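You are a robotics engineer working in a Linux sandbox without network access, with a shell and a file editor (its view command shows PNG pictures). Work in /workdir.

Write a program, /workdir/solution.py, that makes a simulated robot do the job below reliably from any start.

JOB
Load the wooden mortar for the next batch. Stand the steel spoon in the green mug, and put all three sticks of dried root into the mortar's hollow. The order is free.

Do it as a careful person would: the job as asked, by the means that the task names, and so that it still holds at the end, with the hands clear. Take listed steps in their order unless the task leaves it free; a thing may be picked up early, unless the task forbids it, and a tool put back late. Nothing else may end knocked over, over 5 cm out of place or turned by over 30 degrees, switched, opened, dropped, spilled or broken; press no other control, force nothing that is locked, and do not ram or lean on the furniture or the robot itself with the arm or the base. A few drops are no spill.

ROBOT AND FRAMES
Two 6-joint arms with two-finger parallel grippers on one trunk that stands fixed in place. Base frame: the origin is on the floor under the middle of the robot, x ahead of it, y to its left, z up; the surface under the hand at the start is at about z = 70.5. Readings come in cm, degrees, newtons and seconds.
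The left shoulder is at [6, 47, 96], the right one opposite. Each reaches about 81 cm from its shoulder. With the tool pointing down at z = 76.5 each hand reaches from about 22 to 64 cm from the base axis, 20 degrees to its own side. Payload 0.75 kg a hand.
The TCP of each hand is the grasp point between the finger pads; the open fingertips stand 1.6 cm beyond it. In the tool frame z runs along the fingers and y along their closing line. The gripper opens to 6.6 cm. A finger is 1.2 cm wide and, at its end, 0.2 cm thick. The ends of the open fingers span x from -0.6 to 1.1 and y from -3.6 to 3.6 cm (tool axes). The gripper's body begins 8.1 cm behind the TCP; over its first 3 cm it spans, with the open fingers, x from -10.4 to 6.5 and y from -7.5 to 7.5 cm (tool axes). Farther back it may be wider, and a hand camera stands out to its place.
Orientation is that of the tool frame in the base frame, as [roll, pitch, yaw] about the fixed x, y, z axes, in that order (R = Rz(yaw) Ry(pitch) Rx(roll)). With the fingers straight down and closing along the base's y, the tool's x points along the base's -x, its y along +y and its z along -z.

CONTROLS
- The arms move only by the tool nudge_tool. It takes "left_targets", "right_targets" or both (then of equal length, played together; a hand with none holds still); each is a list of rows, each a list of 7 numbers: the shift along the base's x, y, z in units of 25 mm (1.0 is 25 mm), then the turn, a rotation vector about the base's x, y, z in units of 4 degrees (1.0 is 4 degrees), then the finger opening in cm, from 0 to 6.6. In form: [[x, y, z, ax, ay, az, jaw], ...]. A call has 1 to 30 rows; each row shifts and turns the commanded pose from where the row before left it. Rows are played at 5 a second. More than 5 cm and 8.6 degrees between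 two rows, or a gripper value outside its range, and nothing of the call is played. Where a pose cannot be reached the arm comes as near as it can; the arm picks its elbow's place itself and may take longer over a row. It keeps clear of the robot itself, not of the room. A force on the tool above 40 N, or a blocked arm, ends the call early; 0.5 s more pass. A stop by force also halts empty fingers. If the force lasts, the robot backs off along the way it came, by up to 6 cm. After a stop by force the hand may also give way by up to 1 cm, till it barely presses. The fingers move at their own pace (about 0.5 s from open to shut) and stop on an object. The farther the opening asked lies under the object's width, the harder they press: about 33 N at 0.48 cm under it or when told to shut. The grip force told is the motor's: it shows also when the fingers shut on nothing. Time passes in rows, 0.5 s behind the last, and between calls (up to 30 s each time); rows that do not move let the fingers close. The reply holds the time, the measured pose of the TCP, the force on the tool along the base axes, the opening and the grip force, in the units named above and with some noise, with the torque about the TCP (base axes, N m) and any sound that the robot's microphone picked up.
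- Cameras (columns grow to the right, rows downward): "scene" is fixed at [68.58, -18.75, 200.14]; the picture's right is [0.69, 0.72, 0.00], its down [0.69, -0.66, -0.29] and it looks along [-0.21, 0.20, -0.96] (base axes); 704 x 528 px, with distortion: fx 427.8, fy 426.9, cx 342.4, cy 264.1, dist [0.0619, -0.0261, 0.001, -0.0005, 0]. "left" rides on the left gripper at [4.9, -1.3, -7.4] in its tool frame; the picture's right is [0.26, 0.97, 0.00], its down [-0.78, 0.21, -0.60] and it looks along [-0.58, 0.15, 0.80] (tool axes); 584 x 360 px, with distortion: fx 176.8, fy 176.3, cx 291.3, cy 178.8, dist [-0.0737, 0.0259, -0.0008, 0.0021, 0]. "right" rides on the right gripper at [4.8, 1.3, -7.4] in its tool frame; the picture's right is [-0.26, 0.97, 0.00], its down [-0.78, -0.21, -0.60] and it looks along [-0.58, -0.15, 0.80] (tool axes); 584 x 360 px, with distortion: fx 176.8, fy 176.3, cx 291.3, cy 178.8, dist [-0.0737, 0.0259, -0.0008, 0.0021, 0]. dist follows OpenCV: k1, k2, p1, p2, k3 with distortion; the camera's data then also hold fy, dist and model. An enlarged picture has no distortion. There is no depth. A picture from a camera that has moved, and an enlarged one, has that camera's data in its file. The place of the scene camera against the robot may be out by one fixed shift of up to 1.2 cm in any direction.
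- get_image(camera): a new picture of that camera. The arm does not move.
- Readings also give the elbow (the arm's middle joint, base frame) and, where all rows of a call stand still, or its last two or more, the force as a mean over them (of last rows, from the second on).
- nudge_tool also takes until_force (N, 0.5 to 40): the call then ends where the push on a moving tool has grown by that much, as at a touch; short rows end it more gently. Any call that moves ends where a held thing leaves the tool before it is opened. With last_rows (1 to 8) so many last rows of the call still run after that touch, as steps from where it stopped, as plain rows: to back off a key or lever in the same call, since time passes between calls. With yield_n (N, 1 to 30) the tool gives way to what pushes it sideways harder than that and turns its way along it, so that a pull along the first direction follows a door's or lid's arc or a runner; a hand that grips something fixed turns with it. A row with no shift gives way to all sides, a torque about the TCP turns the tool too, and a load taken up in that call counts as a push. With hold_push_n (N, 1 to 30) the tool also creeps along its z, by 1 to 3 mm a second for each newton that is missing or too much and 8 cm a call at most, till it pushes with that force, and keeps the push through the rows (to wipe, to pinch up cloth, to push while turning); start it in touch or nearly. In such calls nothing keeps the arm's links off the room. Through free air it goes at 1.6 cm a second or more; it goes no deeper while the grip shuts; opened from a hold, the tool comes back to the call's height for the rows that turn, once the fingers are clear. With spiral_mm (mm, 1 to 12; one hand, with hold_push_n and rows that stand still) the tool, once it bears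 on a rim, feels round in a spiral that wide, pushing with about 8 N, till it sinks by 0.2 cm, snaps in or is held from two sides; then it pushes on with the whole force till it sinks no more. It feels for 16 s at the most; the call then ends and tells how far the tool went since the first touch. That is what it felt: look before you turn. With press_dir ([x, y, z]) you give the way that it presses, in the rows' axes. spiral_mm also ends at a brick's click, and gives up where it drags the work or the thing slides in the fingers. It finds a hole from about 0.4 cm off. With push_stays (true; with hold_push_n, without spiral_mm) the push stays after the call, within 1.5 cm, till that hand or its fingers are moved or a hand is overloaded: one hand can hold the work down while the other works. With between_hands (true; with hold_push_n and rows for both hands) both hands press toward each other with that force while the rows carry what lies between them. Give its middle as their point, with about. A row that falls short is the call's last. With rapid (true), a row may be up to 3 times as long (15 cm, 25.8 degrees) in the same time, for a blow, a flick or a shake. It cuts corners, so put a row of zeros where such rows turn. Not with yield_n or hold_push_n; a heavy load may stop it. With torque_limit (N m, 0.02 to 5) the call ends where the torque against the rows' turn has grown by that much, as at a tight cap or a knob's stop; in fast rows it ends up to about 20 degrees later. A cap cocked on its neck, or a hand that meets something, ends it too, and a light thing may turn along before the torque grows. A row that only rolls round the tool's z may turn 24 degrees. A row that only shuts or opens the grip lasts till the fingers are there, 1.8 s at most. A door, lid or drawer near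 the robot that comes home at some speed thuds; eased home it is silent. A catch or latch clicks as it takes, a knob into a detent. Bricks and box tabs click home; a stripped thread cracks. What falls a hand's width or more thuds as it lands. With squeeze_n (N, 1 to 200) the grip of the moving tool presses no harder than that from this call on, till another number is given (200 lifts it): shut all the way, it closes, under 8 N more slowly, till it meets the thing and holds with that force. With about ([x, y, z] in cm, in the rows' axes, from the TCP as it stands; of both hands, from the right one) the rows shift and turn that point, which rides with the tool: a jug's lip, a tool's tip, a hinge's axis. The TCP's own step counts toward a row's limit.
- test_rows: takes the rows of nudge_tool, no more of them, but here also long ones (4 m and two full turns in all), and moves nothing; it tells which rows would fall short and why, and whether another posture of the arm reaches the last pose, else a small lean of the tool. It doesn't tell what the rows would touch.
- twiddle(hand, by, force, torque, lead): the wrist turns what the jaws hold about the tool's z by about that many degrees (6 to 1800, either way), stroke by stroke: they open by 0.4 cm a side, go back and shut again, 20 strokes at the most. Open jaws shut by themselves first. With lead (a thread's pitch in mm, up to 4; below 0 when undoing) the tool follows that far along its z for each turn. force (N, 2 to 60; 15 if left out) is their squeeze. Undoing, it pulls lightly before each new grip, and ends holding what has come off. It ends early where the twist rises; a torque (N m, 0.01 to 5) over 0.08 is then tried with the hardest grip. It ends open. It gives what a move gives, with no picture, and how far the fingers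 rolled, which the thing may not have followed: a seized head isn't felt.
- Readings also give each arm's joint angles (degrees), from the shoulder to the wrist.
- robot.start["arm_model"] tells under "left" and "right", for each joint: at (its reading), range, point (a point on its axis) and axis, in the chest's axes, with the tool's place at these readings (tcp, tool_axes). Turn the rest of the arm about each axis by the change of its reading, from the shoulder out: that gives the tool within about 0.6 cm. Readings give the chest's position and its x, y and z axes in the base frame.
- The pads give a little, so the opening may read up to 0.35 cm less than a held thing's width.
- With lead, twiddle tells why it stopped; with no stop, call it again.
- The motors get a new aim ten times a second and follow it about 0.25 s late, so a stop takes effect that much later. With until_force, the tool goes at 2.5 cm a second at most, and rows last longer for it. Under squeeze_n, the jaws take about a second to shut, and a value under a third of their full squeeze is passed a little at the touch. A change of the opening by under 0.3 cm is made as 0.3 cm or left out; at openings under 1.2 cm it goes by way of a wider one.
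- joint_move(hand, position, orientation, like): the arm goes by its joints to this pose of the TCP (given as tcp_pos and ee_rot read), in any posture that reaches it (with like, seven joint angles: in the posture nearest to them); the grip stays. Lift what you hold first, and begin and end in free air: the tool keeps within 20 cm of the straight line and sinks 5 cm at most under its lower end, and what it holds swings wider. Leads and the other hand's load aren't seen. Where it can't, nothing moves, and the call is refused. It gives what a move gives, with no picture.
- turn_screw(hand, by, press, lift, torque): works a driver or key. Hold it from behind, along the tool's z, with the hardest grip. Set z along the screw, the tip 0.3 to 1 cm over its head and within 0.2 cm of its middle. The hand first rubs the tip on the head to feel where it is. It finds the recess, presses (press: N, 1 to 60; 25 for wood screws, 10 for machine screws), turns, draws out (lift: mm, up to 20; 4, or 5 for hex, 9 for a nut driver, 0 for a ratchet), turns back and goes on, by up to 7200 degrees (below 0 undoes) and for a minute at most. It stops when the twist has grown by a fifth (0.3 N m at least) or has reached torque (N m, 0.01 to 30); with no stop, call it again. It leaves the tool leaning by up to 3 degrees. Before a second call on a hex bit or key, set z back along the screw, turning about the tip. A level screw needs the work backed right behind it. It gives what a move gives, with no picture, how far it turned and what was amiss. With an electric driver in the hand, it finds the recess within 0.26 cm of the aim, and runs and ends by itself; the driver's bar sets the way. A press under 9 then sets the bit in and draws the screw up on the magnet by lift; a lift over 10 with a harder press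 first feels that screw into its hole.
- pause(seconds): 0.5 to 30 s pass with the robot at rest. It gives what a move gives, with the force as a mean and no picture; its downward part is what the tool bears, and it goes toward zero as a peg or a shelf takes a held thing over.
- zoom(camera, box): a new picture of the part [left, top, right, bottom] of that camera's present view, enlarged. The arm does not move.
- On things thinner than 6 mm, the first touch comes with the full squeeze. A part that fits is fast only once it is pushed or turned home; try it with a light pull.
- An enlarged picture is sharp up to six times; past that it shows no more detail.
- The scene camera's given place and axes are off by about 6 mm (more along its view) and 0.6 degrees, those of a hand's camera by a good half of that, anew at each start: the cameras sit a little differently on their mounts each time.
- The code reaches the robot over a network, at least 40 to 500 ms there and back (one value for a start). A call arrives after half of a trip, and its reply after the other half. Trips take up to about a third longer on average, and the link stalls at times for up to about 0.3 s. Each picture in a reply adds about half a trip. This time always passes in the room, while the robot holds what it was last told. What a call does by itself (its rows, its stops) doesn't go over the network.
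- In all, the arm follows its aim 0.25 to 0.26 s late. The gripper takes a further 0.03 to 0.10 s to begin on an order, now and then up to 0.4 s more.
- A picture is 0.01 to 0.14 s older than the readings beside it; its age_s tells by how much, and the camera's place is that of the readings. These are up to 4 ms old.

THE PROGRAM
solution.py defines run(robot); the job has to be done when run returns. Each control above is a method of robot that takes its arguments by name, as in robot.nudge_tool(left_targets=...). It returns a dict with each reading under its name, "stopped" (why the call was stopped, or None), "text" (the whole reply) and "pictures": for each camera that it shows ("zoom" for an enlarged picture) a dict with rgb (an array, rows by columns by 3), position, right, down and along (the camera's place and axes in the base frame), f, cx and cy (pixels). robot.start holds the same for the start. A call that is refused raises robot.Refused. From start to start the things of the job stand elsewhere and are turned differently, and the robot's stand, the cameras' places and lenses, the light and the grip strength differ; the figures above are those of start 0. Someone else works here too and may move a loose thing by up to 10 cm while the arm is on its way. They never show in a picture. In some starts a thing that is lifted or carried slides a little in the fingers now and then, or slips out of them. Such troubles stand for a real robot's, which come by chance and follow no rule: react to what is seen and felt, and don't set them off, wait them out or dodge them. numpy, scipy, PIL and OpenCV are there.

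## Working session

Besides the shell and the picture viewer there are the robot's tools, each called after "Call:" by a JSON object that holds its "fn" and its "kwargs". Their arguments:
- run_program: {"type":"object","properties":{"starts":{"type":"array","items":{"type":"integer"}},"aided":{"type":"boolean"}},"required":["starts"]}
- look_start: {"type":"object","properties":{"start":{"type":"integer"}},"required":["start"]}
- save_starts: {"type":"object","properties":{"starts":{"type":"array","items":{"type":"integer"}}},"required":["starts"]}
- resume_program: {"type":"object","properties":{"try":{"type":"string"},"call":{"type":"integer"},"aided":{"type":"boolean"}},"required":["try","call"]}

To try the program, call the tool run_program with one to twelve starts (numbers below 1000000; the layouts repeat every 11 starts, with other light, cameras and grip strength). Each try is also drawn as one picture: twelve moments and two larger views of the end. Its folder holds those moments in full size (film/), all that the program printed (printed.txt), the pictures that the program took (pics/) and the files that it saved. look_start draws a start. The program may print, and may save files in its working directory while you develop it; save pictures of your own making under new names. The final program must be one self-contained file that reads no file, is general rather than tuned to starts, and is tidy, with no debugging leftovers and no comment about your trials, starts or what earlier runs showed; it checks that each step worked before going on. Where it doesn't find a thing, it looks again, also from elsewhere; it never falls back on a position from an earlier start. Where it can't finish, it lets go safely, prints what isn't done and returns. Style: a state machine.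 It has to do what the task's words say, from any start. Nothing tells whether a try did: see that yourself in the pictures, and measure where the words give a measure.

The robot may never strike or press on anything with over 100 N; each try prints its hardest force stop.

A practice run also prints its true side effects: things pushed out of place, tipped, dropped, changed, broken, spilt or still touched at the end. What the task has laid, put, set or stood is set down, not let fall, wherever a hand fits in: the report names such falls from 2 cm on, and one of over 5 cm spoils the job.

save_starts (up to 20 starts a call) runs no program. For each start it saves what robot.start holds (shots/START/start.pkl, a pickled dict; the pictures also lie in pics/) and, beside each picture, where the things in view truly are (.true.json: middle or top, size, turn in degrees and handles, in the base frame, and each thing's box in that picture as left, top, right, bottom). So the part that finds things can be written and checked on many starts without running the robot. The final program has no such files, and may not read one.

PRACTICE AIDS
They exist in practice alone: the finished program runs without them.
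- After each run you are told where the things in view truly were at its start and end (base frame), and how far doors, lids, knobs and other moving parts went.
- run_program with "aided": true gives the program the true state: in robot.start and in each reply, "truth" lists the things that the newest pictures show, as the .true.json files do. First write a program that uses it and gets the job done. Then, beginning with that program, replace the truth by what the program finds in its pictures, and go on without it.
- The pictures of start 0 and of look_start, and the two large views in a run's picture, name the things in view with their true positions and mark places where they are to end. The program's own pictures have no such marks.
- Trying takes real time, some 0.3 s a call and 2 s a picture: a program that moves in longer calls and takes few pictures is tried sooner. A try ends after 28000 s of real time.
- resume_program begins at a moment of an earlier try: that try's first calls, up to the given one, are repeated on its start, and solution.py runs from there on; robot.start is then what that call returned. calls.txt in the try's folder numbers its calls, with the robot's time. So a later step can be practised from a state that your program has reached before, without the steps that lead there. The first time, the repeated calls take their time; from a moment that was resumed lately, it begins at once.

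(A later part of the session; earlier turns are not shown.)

Call:
{"fn": "run_program", "kwargs": {"starts": [22,23,24,25,26,27,28,29,30,31,32,33], "aided": true}}

```text
start 22: the program ran to its end; ended at 40 s after 34 calls; force stops 0; side effects: none; picture: runs/006_start22/film.png
truly, at the start (base frame, cm): steel spoon middle [42.7, -24.2, 83.8], turned -102.0 degrees; mug middle [40.3, -49.7, 75.2], turned -86.0 degrees; phone stand middle [77.0, 61.4, 89.5], turned 22.0 degrees; stick of dried root middle [28.7, 18.5, 71.6], turned -77.0 degrees; wooden mortar middle [35.5, -13.0, 76.7], turned -102.0 degrees; stick of dried root middle [42.0, 19.0, 71.7], turned -90.0 degrees; stick of dried root middle [38.3, 44.4, 71.6], turned -150.0 degrees
truly, at the end (base frame, cm): steel spoon middle [42.7, -24.2, 83.8], turned -102.0 degrees; mug middle [40.3, -49.7, 75.2], turned -86.0 degrees; phone stand middle [77.0, 61.4, 89.5], turned 22.0 degrees; stick of dried root middle [28.7, 18.5, 71.6], turned -77.0 degrees; wooden mortar middle [35.5, -13.0, 76.7], turned -102.0 degrees; stick of dried root middle [42.0, 19.0, 71.7], turned -90.0 degrees; stick of dried root middle [38.3, 44.4, 71.6], turned -150.0 degrees; blue pail middle [63.3, 40.3, 80.4], turned -90.0 degrees; white dosing cup middle [68.2, 36.4, 74.1], turned -90.0 degrees; flat brush middle [58.5, -47.5, 71.3], turned -62.0 degrees
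truly, parts that move: bristles of the flat brush turns from -45 (shut) to 45 (open) degrees: 1.3 at the start, 1.3 to 1.3 on the way, 1.3 at the end

start 23: the program ran to its end; ended at 40 s after 34 calls; force stops 0; side effects: none; picture: runs/006_start23/film.png
truly, at the start (base frame, cm): steel spoon middle [43.3, -22.1, 83.8], turned -133.0 degrees; mug middle [38.7, -42.7, 75.2], turned -103.0 degrees; phone stand middle [83.9, 78.5, 89.5], turned -5.0 degrees; stick of dried root middle [37.6, 25.9, 71.6], turned 129.0 degrees; wooden mortar middle [42.9, -8.7, 76.7], turned -133.0 degrees; stick of dried root middle [47.3, 28.2, 71.7], turned 61.0 degrees; stick of dried root middle [39.3, 36.9, 71.6], turned -179.0 degrees
truly, at the end (base frame, cm): steel spoon middle [43.3, -22.1, 83.8], turned -133.0 degrees; mug middle [38.7, -42.7, 75.2], turned -103.0 degrees; phone stand middle [83.9, 78.5, 89.5], turned -5.0 degrees; stick of dried root middle [37.6, 25.9, 71.6], turned 129.0 degrees; wooden mortar middle [42.9, -8.7, 76.7], turned -133.0 degrees; stick of dried root middle [47.3, 28.2, 71.7], turned 61.0 degrees; stick of dried root middle [39.3, 36.9, 71.6], turned -179.0 degrees; blue pail middle [68.3, 45.3, 80.4], turned -90.0 degrees; white dosing cup middle [73.2, 41.4, 74.1], turned -90.0 degrees
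truly, parts that move: bristles of the flat brush turns from -45 (shut) to 45 (open) degrees: 1.3 at the start, 1.3 to 1.3 on the way, 1.3 at the end

start 24: the program ran to its end; ended at 32 s after 21 calls; force stops 0; side effects: none; picture: runs/006_start24/film.png
truly, at the start (base frame, cm): steel spoon middle [33.5, -1.2, 83.8], turned 179.0 degrees; mug middle [41.6, -32.3, 75.2], turned 52.0 degrees; phone stand middle [78.2, 72.7, 89.5], turned -19.0 degrees; stick of dried root middle [32.5, 36.8, 71.6], turned 175.0 degrees; wooden mortar middle [43.1, 8.1, 76.7], turned 179.0 degrees; stick of dried root middle [35.8, 25.4, 71.7], turned -168.0 degrees; stick of dried root middle [44.0, 47.2, 71.6], turned 86.0 degrees; blue pail middle [63.3, 45.3, 80.4], turned -90.0 degrees; white dosing cup middle [68.2, 41.4, 74.1], turned -90.0 degrees
truly, at the end (base frame, cm): steel spoon middle [33.5, -1.2, 83.8], turned 179.0 degrees; mug middle [41.6, -32.3, 75.2], turned 52.0 degrees; phone stand middle [78.2, 72.7, 89.5], turned -19.0 degrees; stick of dried root middle [32.5, 36.8, 71.6], turned 175.0 degrees; wooden mortar middle [43.1, 8.1, 76.7], turned 179.0 degrees; stick of dried root middle [35.8, 25.4, 71.7], turned -168.0 degrees; stick of dried root middle [44.0, 47.2, 71.6], turned 86.0 degrees; blue pail middle [63.3, 45.3, 80.4], turned -90.0 degrees; white dosing cup middle [68.2, 41.4, 74.1], turned -90.0 degrees
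truly, parts that move: bristles of the flat brush turns from -45 (shut) to 45 (open) degrees: 1.3 at the start, 1.3 to 1.3 on the way, 1.3 at the end

start 25: the program ran to its end; ended at 38 s after 34 calls; force stops 0; side effects: none; picture: runs/006_start25/film.png
truly, at the start (base frame, cm): steel spoon middle [51.1, 5.6, 83.8], turned 16.0 degrees; mug middle [41.3, -31.9, 75.2], turned -87.0 degrees; phone stand middle [94.8, 66.8, 89.5], turned 39.0 degrees; stick of dried root middle [44.1, 26.3, 71.6], turned -70.0 degrees; wooden mortar middle [44.4, -6.0, 76.7], turned 16.0 degrees; stick of dried root middle [50.8, 19.5, 71.7], turned 85.0 degrees; stick of dried root middle [44.7, 40.5, 71.6], turned -96.0 degrees; blue pail middle [73.3, 40.3, 80.4], turned -90.0 degrees
truly, at the end (base frame, cm): steel spoon middle [51.1, 5.6, 83.8], turned 16.0 degrees; mug middle [41.3, -31.9, 75.2], turned -87.0 degrees; phone stand middle [94.8, 66.8, 89.5], turned 39.0 degrees; stick of dried root middle [44.1, 26.3, 71.6], turned -70.0 degrees; wooden mortar middle [44.4, -6.0, 76.7], turned 16.0 degrees; stick of dried root middle [50.8, 19.5, 71.7], turned 85.0 degrees; stick of dried root middle [44.7, 40.5, 71.6], turned -96.0 degrees; blue pail middle [73.3, 40.3, 80.4], turned -90.0 degrees

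start 26: the program ran to its end; ended at 46 s after 30 calls; force stops 0; side effects: none; picture: runs/006_start26/film.png
truly, at the start (base frame, cm): steel spoon middle [51.3, -16.4, 83.8], turned -80.0 degrees; mug middle [46.6, -43.5, 75.2], turned 62.0 degrees; phone stand middle [81.0, 73.0, 89.5], turned -10.0 degrees; stick of dried root middle [38.8, 26.5, 71.6], turned 29.0 degrees; wooden mortar middle [40.4, -8.6, 76.7], turned -80.0 degrees; stick of dried root middle [47.1, 24.0, 71.7], turned -90.0 degrees; stick of dried root middle [43.3, 42.1, 71.6], turned 104.0 degrees
truly, at the end (base frame, cm): steel spoon middle [51.3, -16.4, 83.8], turned -80.0 degrees; mug middle [46.6, -43.5, 75.2], turned 62.0 degrees; phone stand middle [81.0, 73.0, 89.5], turned -10.0 degrees; stick of dried root middle [38.8, 26.5, 71.6], turned 29.0 degrees; wooden mortar middle [40.4, -8.6, 76.7], turned -80.0 degrees; stick of dried root middle [47.1, 24.0, 71.7], turned -90.0 degrees; stick of dried root middle [43.3, 42.1, 71.6], turned 104.0 degrees; blue pail middle [68.3, 45.3, 80.4], turned -90.0 degrees; flat brush middle [63.5, -42.5, 71.3], turned -62.0 degrees; white dosing cup middle [73.2, 41.4, 74.1], turned -90.0 degrees
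truly, parts that move: bristles of the flat brush turns from -45 (shut) to 45 (open) degrees: 1.3 at the start, 1.3 to 1.3 on the way, 1.3 at the end

start 27: the program ran to its end; ended at 41 s after 34 calls; force stops 0; side effects: none; picture: runs/006_start27/film.png
truly, at the start (base frame, cm): steel spoon middle [49.8, -13.6, 83.8], turned -8.0 degrees; mug middle [44.9, -51.3, 75.2], turned -141.0 degrees; phone stand middle [83.3, 66.4, 89.5], turned -21.0 degrees; stick of dried root middle [39.1, 14.6, 71.6], turned -53.0 degrees; wooden mortar middle [39.0, -21.4, 76.7], turned -9.0 degrees; stick of dried root middle [50.3, 14.1, 71.7], turned 89.0 degrees; stick of dried root middle [46.5, 27.3, 71.6], turned 70.0 degrees
truly, at the end (base frame, cm): steel spoon middle [49.8, -13.6, 83.8], turned -8.0 degrees; mug middle [44.9, -51.3, 75.2], turned -141.0 degrees; phone stand middle [83.3, 66.4, 89.5], turned -21.0 degrees; stick of dried root middle [39.1, 14.6, 71.6], turned -53.0 degrees; wooden mortar middle [39.0, -21.4, 76.7], turned -9.0 degrees; stick of dried root middle [50.3, 14.1, 71.7], turned 89.0 degrees; stick of dried root middle [46.5, 27.3, 71.6], turned 70.0 degrees; blue pail middle [68.3, 35.3, 80.4], turned -90.0 degrees; white dosing cup middle [73.2, 31.4, 74.1], turned -90.0 degrees

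start 28: the program ran to its end; ended at 41 s after 34 calls; force stops 0; side effects: none; picture: runs/006_start28/film.png
truly, at the start (base frame, cm): steel spoon middle [53.7, -18.8, 83.8], turned -85.0 degrees; mug middle [45.0, -37.6, 75.2], turned 7.0 degrees; phone stand middle [95.2, 63.9, 89.5], turned 139.0 degrees; stick of dried root middle [36.6, 14.0, 71.6], turned -10.0 degrees; wooden mortar middle [43.6, -10.1, 76.7], turned -85.0 degrees; stick of dried root middle [47.1, 14.0, 71.7], turned -90.0 degrees; stick of dried root middle [35.7, 33.7, 71.6], turned 78.0 degrees
truly, at the end (base frame, cm): steel spoon middle [53.7, -18.8, 83.8], turned -85.0 degrees; mug middle [45.0, -37.6, 75.2], turned 7.0 degrees; phone stand middle [95.2, 63.9, 89.5], turned 139.0 degrees; stick of dried root middle [36.6, 14.0, 71.6], turned -10.0 degrees; wooden mortar middle [43.6, -10.1, 76.7], turned -85.0 degrees; stick of dried root middle [47.1, 14.0, 71.7], turned -90.0 degrees; stick of dried root middle [35.7, 33.7, 71.6], turned 78.0 degrees; blue pail middle [68.3, 35.3, 80.4], turned -90.0 degrees; white dosing cup middle [73.2, 31.4, 74.1], turned -90.0 degrees; flat brush middle [63.5, -52.5, 71.3], turned -62.0 degrees

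start 29: the program ran to its end; ended at 42 s after 34 calls; force stops 0; side effects: none; picture: runs/006_start29/film.png
truly, at the start (base frame, cm): steel spoon middle [38.9, -20.9, 83.8], turned -159.0 degrees; mug middle [46.2, -43.8, 75.2], turned -22.0 degrees; phone stand middle [88.8, 55.1, 89.5], turned -83.0 degrees; stick of dried root middle [35.0, 21.5, 71.6], turned 136.0 degrees; wooden mortar middle [44.5, -8.8, 76.7], turned -159.0 degrees; stick of dried root middle [47.9, 21.4, 71.7], turned 122.0 degrees; stick of dried root middle [40.2, 37.7, 71.6], turned 102.0 degrees
truly, at the end (base frame, cm): steel spoon middle [38.9, -20.9, 83.8], turned -159.0 degrees; mug middle [46.2, -43.8, 75.2], turned -22.0 degrees; phone stand middle [88.8, 55.1, 89.5], turned -83.0 degrees; stick of dried root middle [35.0, 21.5, 71.6], turned 136.0 degrees; wooden mortar middle [44.5, -8.8, 76.7], turned -159.0 degrees; stick of dried root middle [47.9, 21.4, 71.7], turned 122.0 degrees; stick of dried root middle [40.2, 37.7, 71.6], turned 102.0 degrees; blue pail middle [68.3, 40.3, 80.4], turned -90.0 degrees; white dosing cup middle [73.2, 36.4, 74.1], turned -90.0 degrees
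truly, parts that move: bristles of the flat brush turns from -45 (shut) to 45 (open) degrees: 1.3 at the start, 1.3 to 1.3 on the way, 1.3 at the end

start 30: the program ran to its end; ended at 36 s after 30 calls; force stops 0; side effects: none; picture: runs/006_start30/film.png
truly, at the start (base frame, cm): steel spoon middle [51.1, -3.6, 83.8], turned -5.0 degrees; mug middle [45.0, -38.4, 75.2], turned 84.0 degrees; phone stand middle [81.8, 81.5, 89.5], turned -80.0 degrees; stick of dried root middle [37.1, 19.2, 71.6], turned 69.0 degrees; wooden mortar middle [40.9, -12.1, 76.7], turned -5.0 degrees; stick of dried root middle [46.5, 25.8, 71.7], turned -140.0 degrees; stick of dried root middle [43.0, 40.9, 71.6], turned -105.0 degrees
truly, at the end (base frame, cm): steel spoon middle [51.1, -3.6, 83.8], turned -5.0 degrees; mug middle [45.0, -38.4, 75.2], turned 84.0 degrees; phone stand middle [81.8, 81.5, 89.5], turned -80.0 degrees; stick of dried root middle [37.1, 19.2, 71.6], turned 69.0 degrees; wooden mortar middle [40.9, -12.1, 76.7], turned -5.0 degrees; stick of dried root middle [46.5, 25.8, 71.7], turned -140.0 degrees; stick of dried root middle [43.0, 40.9, 71.6], turned -105.0 degrees; blue pail middle [68.3, 45.3, 80.4], turned -90.0 degrees; white dosing cup middle [73.2, 41.4, 74.1], turned -90.0 degrees
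truly, parts that move: bristles of the flat brush turns from -45 (shut) to 45 (open) degrees: 1.3 at the start, 1.3 to 1.3 on the way, 1.3 at the end

start 31: the program ran to its end; ended at 37 s after 33 calls; force stops 0; side effects: none; picture: runs/006_start31/film.png
truly, at the start (base frame, cm): steel spoon middle [34.6, -19.0, 83.8], turned -173.0 degrees; mug middle [37.6, -43.2, 75.2], turned -93.0 degrees; phone stand middle [76.9, 64.0, 89.5], turned 70.0 degrees; stick of dried root middle [39.1, 27.8, 71.6], turned 36.0 degrees; wooden mortar middle [43.0, -8.6, 76.7], turned -173.0 degrees; stick of dried root middle [47.1, 19.0, 71.7], turned -90.0 degrees; stick of dried root middle [48.9, 34.9, 71.6], turned -86.0 degrees; blue pail middle [68.3, 40.3, 80.4], turned -90.0 degrees
truly, at the end (base frame, cm): steel spoon middle [34.6, -19.0, 83.8], turned -173.0 degrees; mug middle [37.6, -43.2, 75.2], turned -93.0 degrees; phone stand middle [76.9, 64.0, 89.5], turned 70.0 degrees; stick of dried root middle [39.1, 27.8, 71.6], turned 36.0 degrees; wooden mortar middle [43.0, -8.6, 76.7], turned -173.0 degrees; stick of dried root middle [47.1, 19.0, 71.7], turned -90.0 degrees; stick of dried root middle [48.9, 34.9, 71.6], turned -86.0 degrees; blue pail middle [68.3, 40.3, 80.4], turned -90.0 degrees; white dosing cup middle [73.2, 36.4, 74.1], turned -90.0 degrees
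truly, parts that move: bristles of the flat brush turns from -45 (shut) to 45 (open) degrees: 1.3 at the start, 1.3 to 1.3 on the way, 1.3 at the end

start 32: the program ran to its end; ended at 39 s after 33 calls; force stops 0; side effects: none; picture: runs/006_start32/film.png
truly, at the start (base frame, cm): steel spoon middle [44.2, -14.2, 83.8], turned -88.0 degrees; mug middle [34.3, -44.0, 75.2], turned -65.0 degrees; phone stand middle [88.2, 56.9, 89.5], turned -143.0 degrees; stick of dried root middle [30.0, 23.2, 71.6], turned 63.0 degrees; wooden mortar middle [34.5, -5.1, 76.7], turned -88.0 degrees; stick of dried root middle [44.1, 25.0, 71.7], turned -75.0 degrees; stick of dried root middle [38.6, 33.3, 71.6], turned 1.0 degrees
truly, at the end (base frame, cm): steel spoon middle [44.2, -14.2, 83.8], turned -88.0 degrees; mug middle [34.3, -44.0, 75.2], turned -65.0 degrees; phone stand middle [88.2, 56.9, 89.5], turned -143.0 degrees; stick of dried root middle [30.0, 23.2, 71.6], turned 63.0 degrees; wooden mortar middle [34.5, -5.1, 76.7], turned -88.0 degrees; stick of dried root middle [44.1, 25.0, 71.7], turned -75.0 degrees; stick of dried root middle [38.6, 33.3, 71.6], turned 1.0 degrees; blue pail middle [63.3, 45.3, 80.4], turned -90.0 degrees; white dosing cup middle [68.2, 41.4, 74.1], turned -90.0 degrees; flat brush middle [58.5, -42.5, 71.3], turned -62.0 degrees
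truly, parts that move: bristles of the flat brush turns from -45 (shut) to 45 (open) degrees: 1.3 at the start, 1.3 to 1.3 on the way, 1.3 at the end

start 33: the program ran to its end; ended at 39 s after 34 calls; force stops 0; side effects: none; picture: runs/006_start33/film.png
truly, at the start (base frame, cm): steel spoon middle [42.7, -24.2, 83.8], turned -102.0 degrees; mug middle [40.3, -49.7, 75.2], turned -86.0 degrees; phone stand middle [77.0, 61.4, 89.5], turned 22.0 degrees; stick of dried root middle [28.7, 18.5, 71.6], turned -77.0 degrees; wooden mortar middle [35.5, -13.0, 76.7], turned -102.0 degrees; stick of dried root middle [42.1, 19.0, 71.7], turned -90.0 degrees; stick of dried root middle [38.3, 44.4, 71.6], turned -150.0 degrees; blue pail middle [63.3, 40.3, 80.4], turned -90.0 degrees
truly, at the end (base frame, cm): steel spoon middle [42.7, -24.2, 83.8], turned -102.0 degrees; mug middle [40.3, -49.7, 75.2], turned -86.0 degrees; phone stand middle [77.0, 61.4, 89.5], turned 22.0 degrees; stick of dried root middle [28.7, 18.5, 71.6], turned -77.0 degrees; wooden mortar middle [35.5, -13.0, 76.7], turned -102.0 degrees; stick of dried root middle [42.1, 19.0, 71.7], turned -90.0 degrees; stick of dried root middle [38.3, 44.4, 71.6], turned -150.0 degrees; blue pail middle [63.3, 40.3, 80.4], turned -90.0 degrees; white dosing cup middle [68.2, 36.4, 74.1], turned -90.0 degrees; flat brush middle [58.5, -47.5, 71.3], turned -62.0 degrees
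truly, parts that move: bristles of the flat brush turns from -45 (shut) to 45 (open) degrees: 1.3 at the start, 1.3 to 1.3 on the way, 1.3 at the end
```

```bash
cd /workdir; for s in 22 23 25; do cat runs/006_start$s/notes.txt; done; grep -h -A1 touch runs/006*/notes.txt | grep -v '^--' | paste - -; df -h . | tail -1; du -sh runs
```

```text
[21] 0.9845220030349013 [array([-0.82,  0.15,  0.09,  1.51,  0.93, -0.38]), array([ 1.92,  0.13,  0.  , -4.6 , -1.54, -2.26])]
[23] settle 0 [0.22 0.13 0.47] [ 0.46 -0.62  0.05]
[24] settle 1 [-0.46 -0.43 -0.55] [-0.7   0.8  -0.14]
[25] settle 2 [0.31 0.35 0.43] [ 0.94 -0.54  0.23]
[26] settle 3 [-0.23 -0.33 -0.32] [-0.93  0.51  0.14]
[27] F [ 2.2 -0.6  4.2]
[28] stopped in row 6 (right hand): the force on the tool changed by as much as was asked; the commanded pose now lies on the row's line, as far along as the tool got
[28] touch [13.89 -5.19 83.07] [-5.4 -5.9 -1.9]
[29] after 83.08198514804599 [-2.1 -3.8 -0.5]
[30] settle 0 [-0.18 -0.21 -0.07] [-0.35  0.34 -0.2 ]
[31] settle 1 [0.3  0.31 0.23] [ 0.5  -0.41 -0.24]
[32] settle 2 [-0.28 -0.3  -0.31] [-0.45  0.38  0.13]
[33] settle 3 [0.25 0.25 0.25] [ 0.28 -0.21  0.05]
[34] cpu 2.385170278
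[21] 0.9739190116678106 [array([ 1.51,  0.18,  0.01, -2.67, -0.77,  2.26]), array([-0.56, -0.14,  0.02, -0.38,  2.59,  0.08])]
[23] settle 0 [0.18 0.53 0.25] [ 0.76 -0.44  0.02]
[24] settle 1 [ 0.04 -0.3  -0.08] [-0.43  0.38  0.09]
[25] settle 2 [-0.17  0.01 -0.09] [-0.16 -0.07 -0.5 ]
[26] settle 3 [0.31 0.25 0.37] [ 0.47 -0.12  0.11]
[27] F [-10.  -11.9  -0.7]
[28] stopped in row 1 (right hand): the force on the tool changed by as much as was asked; the commanded pose now lies on the row's line, as far along as the tool got
[28] touch [13.19 -4.89 85.17] [-7.3 -9.4 -3.6]
[29] after 85.31992818761856 [ -8.7 -10.4  -2.7]
[30] settle 0 [-0.12 -0.18 -0.12] [0.07 0.18 0.11]
[31] settle 1 [0.12 0.24 0.16] [ 0.35 -0.55  0.01]
[32] settle 2 [-0.06 -0.18 -0.11] [-0.03  0.17  0.1 ]
[33] settle 3 [-0.11  0.04  0.09] [-0.25 -0.15 -0.  ]
[34] cpu 2.361380644
[21] 0.9489194499017681 [array([ 1.8 ,  0.07, -0.09, -3.79, -1.88, -1.04]), array([ 0.32,  0.25, -0.03, -1.44, -1.34,  0.66])]
[23] settle 0 [0.43 0.05 0.36] [ 0.41  0.07 -0.1 ]
[24] settle 1 [-0.27 -0.11 -0.13] [-0.35 -0.02  0.24]
[25] settle 2 [0.1  0.09 0.14] [ 0.34 -0.22 -0.19]
[26] settle 3 [ 0.02 -0.08 -0.2 ] [-0.37  0.28  0.23]
[27] F [ -9.6 -10.4   0.8]
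[28] stopped in row 2 (right hand): the force on the tool changed by as much as was asked; the commanded pose now lies on the row's line, as far along as the tool got
[28] touch [-13.55  -5.28  84.6 ] [-6.2 -5.4 -5. ]
[29] after 84.61534607205716 [-5.1 -4.2 -4.2]
[30] settle 0 [-0.24 -0.48 -0.3 ] [-0.56  0.38  0.04]
[31] settle 1 [0.15 0.2  0.07] [ 0.23 -0.02  0.01]
[32] settle 2 [-0.13 -0.01 -0.17] [-0.27  0.38  0.12]
[33] settle 3 [0.07 0.09 0.38] [ 0.55 -0.62 -0.29]
[34] cpu 2.51764526
[28] touch [13.89 -5.19 83.07] [-5.4 -5.9 -1.9]	[29] after 83.08198514804599 [-2.1 -3.8 -0.5]
[28] touch [13.19 -4.89 85.17] [-7.3 -9.4 -3.6]	[29] after 85.31992818761856 [ -8.7 -10.4  -2.7]
[28] touch [-13.55  -5.28  84.6 ] [-6.2 -5.4 -5. ]	[29] after 84.61534607205716 [-5.1 -4.2 -4.2]
[28] touch [13.62 -5.16 83.1 ] [-3.4 -2.7  0. ]	[29] after 83.10602493783347 [-3.3 -1.7  0. ]
[28] touch [-13.71  -5.12  84.72] [ 0.9  2.9 -4.1]	[29] after 84.72365468740074 [ 3.5  3.4 -4.1]
[28] touch [13.66 -5.32 84.67] [-2.3 -3.2 -1.5]	[29] after 84.68426373864168 [-4.6 -3.2 -1.5]
[28] touch [13.41 -4.91 84.75] [ 0.9  1.4 -0.3]	[29] after 84.7629990202477 [ 0.9  0.5 -1.3]
[28] touch [-13.59  -5.16  82.99] [ 0.1 -1.4 -0.2]	[29] after 82.99299106912864 [-0.6  0.  -0.2]
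[28] touch [13.39 -5.35 85.12] [5.5 8.5 1.5]	[29] after 85.10180304679876 [4.2 7.7 0.5]
[28] touch [13.76 -5.13 84.34] [ 2.   0.6 -4.6]	[29] after 84.35829937721662 [ 2.1  0.9 -4.9]
[28] touch [13.84 -5.06 84.84] [ 4.5  2.2 -5.7]	[29] after 84.85215717857811 [ 5.1  3.7 -5.7]
/dev/vda        252G  2.0G   80G   3% /
544M	runs
```

```bash
cd /workdir && ls dev dev/parts && cat dev/parts/a_geometry.py dev/parts/b_arm.py
```

```text
dev:
g.py
kin0.py
logger.py
mont.py
parts
rep.py
sfm.py
sfm2.py
sfm3.py
t_data.py

dev/parts:
a_geometry.py
b_arm.py
c_view.py
"""Stand the spoon in the mug and lay the three sticks of root into the mortar's hollow.

Lengths are in cm, angles in degrees, poses are 4 x 4 matrices in the robot's base frame.
"""
import itertools
import math
from dataclasses import dataclass, field

import cv2
import numpy as np
from scipy import ndimage
from scipy.optimize import least_squares, minimize
from scipy.spatial.transform import Rotation

TABLE = 70.5
OPEN = 6.6
UP = np.array([0.0, 0.0, 1.0])
DOWN = np.diag([-1.0, 1.0, -1.0])


class Trouble(Exception):
    """A step did not work; the state machine decides how to go on."""


# ---------------------------------------------------------------------------------- geometry

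def rot(axis, angle):
    """Rotation about the x (0), y (1) or z (2) axis."""
    c, s = math.cos(math.radians(angle)), math.sin(math.radians(angle))
    i, j = (axis + 1) % 3, (axis + 2) % 3
    turn = np.eye(3)
    turn[i, i], turn[i, j], turn[j, i], turn[j, j] = c, -s, s, c
    return turn


def turn_of(vector):
    return Rotation.from_rotvec(vector, degrees=True).as_matrix()


def vector_of(turn):
    return Rotation.from_matrix(turn).as_rotvec(degrees=True)


def pose(position=(0, 0, 0), turn=np.eye(3)):
    result = np.eye(4)
    result[:3, :3], result[:3, 3] = turn, position
    return result


def apply(frame, points):
    return np.asarray(points) @ frame[:3, :3].T + frame[:3, 3]


def inverse(frame):
    return pose(-frame[:3, :3].T @ frame[:3, 3], frame[:3, :3].T)


def shifted(frame, by):
    return pose(frame[:3, 3] + by, frame[:3, :3])


def difference(start, end):
    """Shift and rotation vector, in the base axes, that lead from one pose to another."""
    return end[:3, 3] - start[:3, 3], vector_of(end[:3, :3] @ start[:3, :3].T)


def moved(frame, shift, turn):
    return pose(frame[:3, 3] + shift, turn_of(turn) @ frame[:3, :3])


def norm(vector):
    return np.linalg.norm(vector, axis=-1)


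def unit(vector):
    return vector / np.maximum(norm(vector), 1e-9)[..., None]


def heading(vector):
    return math.degrees(math.atan2(vector[1], vector[0]))


def hand_turn(yaw, pitch=0.0, roll=0.0):
    """Fingers down and facing yaw, then swung forward by pitch and to the left by roll."""
    return rot(2, yaw) @ rot(0, roll) @ rot(1, -pitch) @ DOWN


# -------------------------------------------------------------------------------------- arms

LAST_LINK_TO_TOOL = np.array([[0.0, 0.0, 1.0], [0.0, 1.0, 0.0], [-1.0, 0.0, 0.0]])
ELBOW_KINK = 11.22
LEAST_WRIST_BEND = 14.0
FRICTION = np.array([0.25, 1.2, 0.7, 0.15, 0.25, 0.2])  # how far each joint trails its command


class Arm:
    """Kinematics and state of one arm. Its true joint angles are the readings plus offset."""

    def __init__(self, name, start):
        model = start["arm_model"][name]
        points = np.array(model["point"])
        self.name = name
        self.sign = 1.0 if name == "right" else -1.0
        self.shoulder = points[1] + np.round(start["chest position"], 1)
        self.upper, self.fore = norm(points[3] - points[1]), norm(points[5] - points[3])
        self.hand = norm(np.array(model["tcp"]) - points[5])
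        self.low, self.high = np.delete(np.array(model["range"]), 2, axis=0).T + [[7.0], [-7.0]]
        self.low[4] = LEAST_WRIST_BEND
        self.offset = np.zeros(6)
        self.mount = np.eye(4)
        self.slack = np.zeros(6)
        self.jaw = OPEN
        self.load = None
        self.update(start)
        self.aim = self.reading

    def update(self, reply):
        name = self.name
        self.reading = pose(reply[name + "_tcp_pos"],
                            Rotation.from_euler("xyz", reply[name + "_ee_rot"], degrees=True).as_matrix())
        self.angles = np.delete(np.array(reply[name + "_joint angles"], float), 2)
        self.width = reply[name + "_grip_width"]
        self.force = np.array(reply[name + "_ft_force"])

    def chain(self, q):
        """Elbow, wrist and tool pose at the joint angles q."""
        waist = rot(2, self.sign * q[0])
        elbow = self.shoulder + (waist @ rot(1, q[1] + ELBOW_KINK - 90))[:, 0] * self.upper
        forearm = waist @ rot(1, q[1] + q[2] - 90)
        wrist = elbow + forearm[:, 0] * self.fore
        tool = forearm @ rot(0, self.sign * q[3]) @ rot(1, q[4]) @ rot(0, self.sign * q[5]) @ LAST_LINK_TO_TOOL
        return elbow, wrist, pose(wrist + tool[:, 2] * self.hand, tool)

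    def forward(self, q):
        return self.chain(q)[2]

    def solve(self, tool, spare=0.6):
        """Joint angles for a tool pose with elbow up and wrist bent down, or None."""
        wrist = tool[:3, 3] - tool[:3, 2] * self.hand - self.shoulder
        reach, a, b = math.sqrt(wrist @ wrist), self.upper, self.fore
        if not 18.0 < reach < a + b - spare:
            return None
        waist = heading(wrist)
        rise = math.degrees(math.asin(wrist[2] / reach) + math.acos((a * a + reach**2 - b * b) / (2 * a * reach)))
        shoulder = 90 - ELBOW_KINK - rise
        elbow = 180 + ELBOW_KINK - math.degrees(math.acos((a * a + b * b - reach**2) / (2 * a * b)))
        rest = (rot(2, waist) @ rot(1, shoulder + elbow - 90)).T @ tool[:3, :3] @ LAST_LINK_TO_TOOL.T
        bend = math.degrees(math.acos(min(1.0, max(-1.0, rest[0, 0]))))
        q = np.array([self.sign * waist, shoulder, elbow, self.sign * heading((-rest[2, 0], rest[1, 0])),
                      bend, self.sign * heading((rest[0, 2], rest[0, 1]))])
        return q if (q > self.low).all() and (q < self.high).all() and abs(q[3]) < 100 else None

    def correction(self, angles, offset):
        """What carries a pose as read at these joint readings to where it truly is."""
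        return self.forward(angles + offset) @ inverse(self.forward(angles))

    @property
    def q(self):
        return self.angles + self.offset

    @property
    def tool(self):
        return self.correction(self.angles, self.offset) @ self.reading

    def aims(self, path):
        """Commanded poses that draw the arm along a path of true joint angles against its friction."""
        lead = difference(self.correction(self.angles, self.slack) @ self.reading, self.aim)
        result = []
        for before, q in zip([self.q, *path], path):
            self.slack = np.clip(self.slack + 6.0 * (q - before), -FRICTION, FRICTION)
            result.append(moved(self.forward(q - self.offset + self.slack), *lead))
        return result

    def line(self, q, goal, step):
        """Joint angles along a straight move of the tool from the posture q, or None."""
        start = self.forward(q)
        shift, turn = difference(start, goal)
        count = max(1, math.ceil(max(norm(shift) / step, norm(turn) / (2.5 * step))))
        path = []
        for k in range(1, count + 1):
            path.append(self.solve(moved(start, shift * k / count, turn * k / count), spare=0.1))
            if path[-1] is None or np.abs(path[-1] - q).max() > 60:
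                return None
            q = path[-1]
        return path

    def sweep(self, q, goal, step):
        """Joint angles along a move that is straight in the joints."""
        far = norm(self.forward(goal)[:3, 3] - self.forward(q)[:3, 3])
        count = max(1, math.ceil(max(far / step, np.abs(goal - q).max() / (2.0 * step))))
        return [q + (goal - q) * k / count for k in range(1, count + 1)]


class Robot:
    """The controls, with the arms' commanded and measured poses kept up to date."""

    def __init__(self, link):
        self.link = link
        self.left, self.right = Arm("left", link.start), Arm("right", link.start)
        self.arms = (self.left, self.right)

    def other(self, arm):
        return self.left if arm is self.right else self.right

    def note(self, reply):
        for arm in self.arms:
            arm.update(reply)
        return reply

    def play(self, aims, **options):
        """Lead each arm through its list of (commanded pose, opening); return why it stopped, if it did."""
        rows = {}
        for arm, steps in aims.items():
            rows[arm] = []
            for aim, jaw in steps:
                shift, turn = difference(arm.aim, aim)
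                parts = max(1, math.ceil(max(norm(shift) / 4.5, norm(turn) / 8.0)))
                rows[arm] += [[*map(float, shift / parts / 2.5), *map(float, turn / parts / 4.0), float(jaw)]] * parts
                arm.aim, arm.jaw = aim, jaw
        count = max(map(len, rows.values()))
        for arm in rows:
            rows[arm] += [[0.0] * 6 + [float(arm.jaw)]] * (count - len(rows[arm]))
        for first in range(0, count, 30):
            targets = {arm.name + "_targets": rows[arm][first:first + 30] for arm in rows}
            reply = self.note(self.link.nudge_tool(**targets, **options))
            if reply["stopped"]:
                for arm in rows:
                    arm.aim, arm.slack = arm.reading, np.zeros(6)
                return str(reply["stopped"])
        return None

    def follow(self, paths, jaw=None, **options):
        """Follow paths of true joint angles."""
        return self.play({arm: [(aim, arm.jaw if jaw is None else jaw) for aim in arm.aims(path)]
                          for arm, path in paths.items()}, **options)

    def pause(self, seconds):
        self.note(self.link.pause(seconds=seconds))

    def picture(self, arm):
        return View(self.link.get_image(camera=arm.name)["pictures"][arm.name], arm, self.other(arm))
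```

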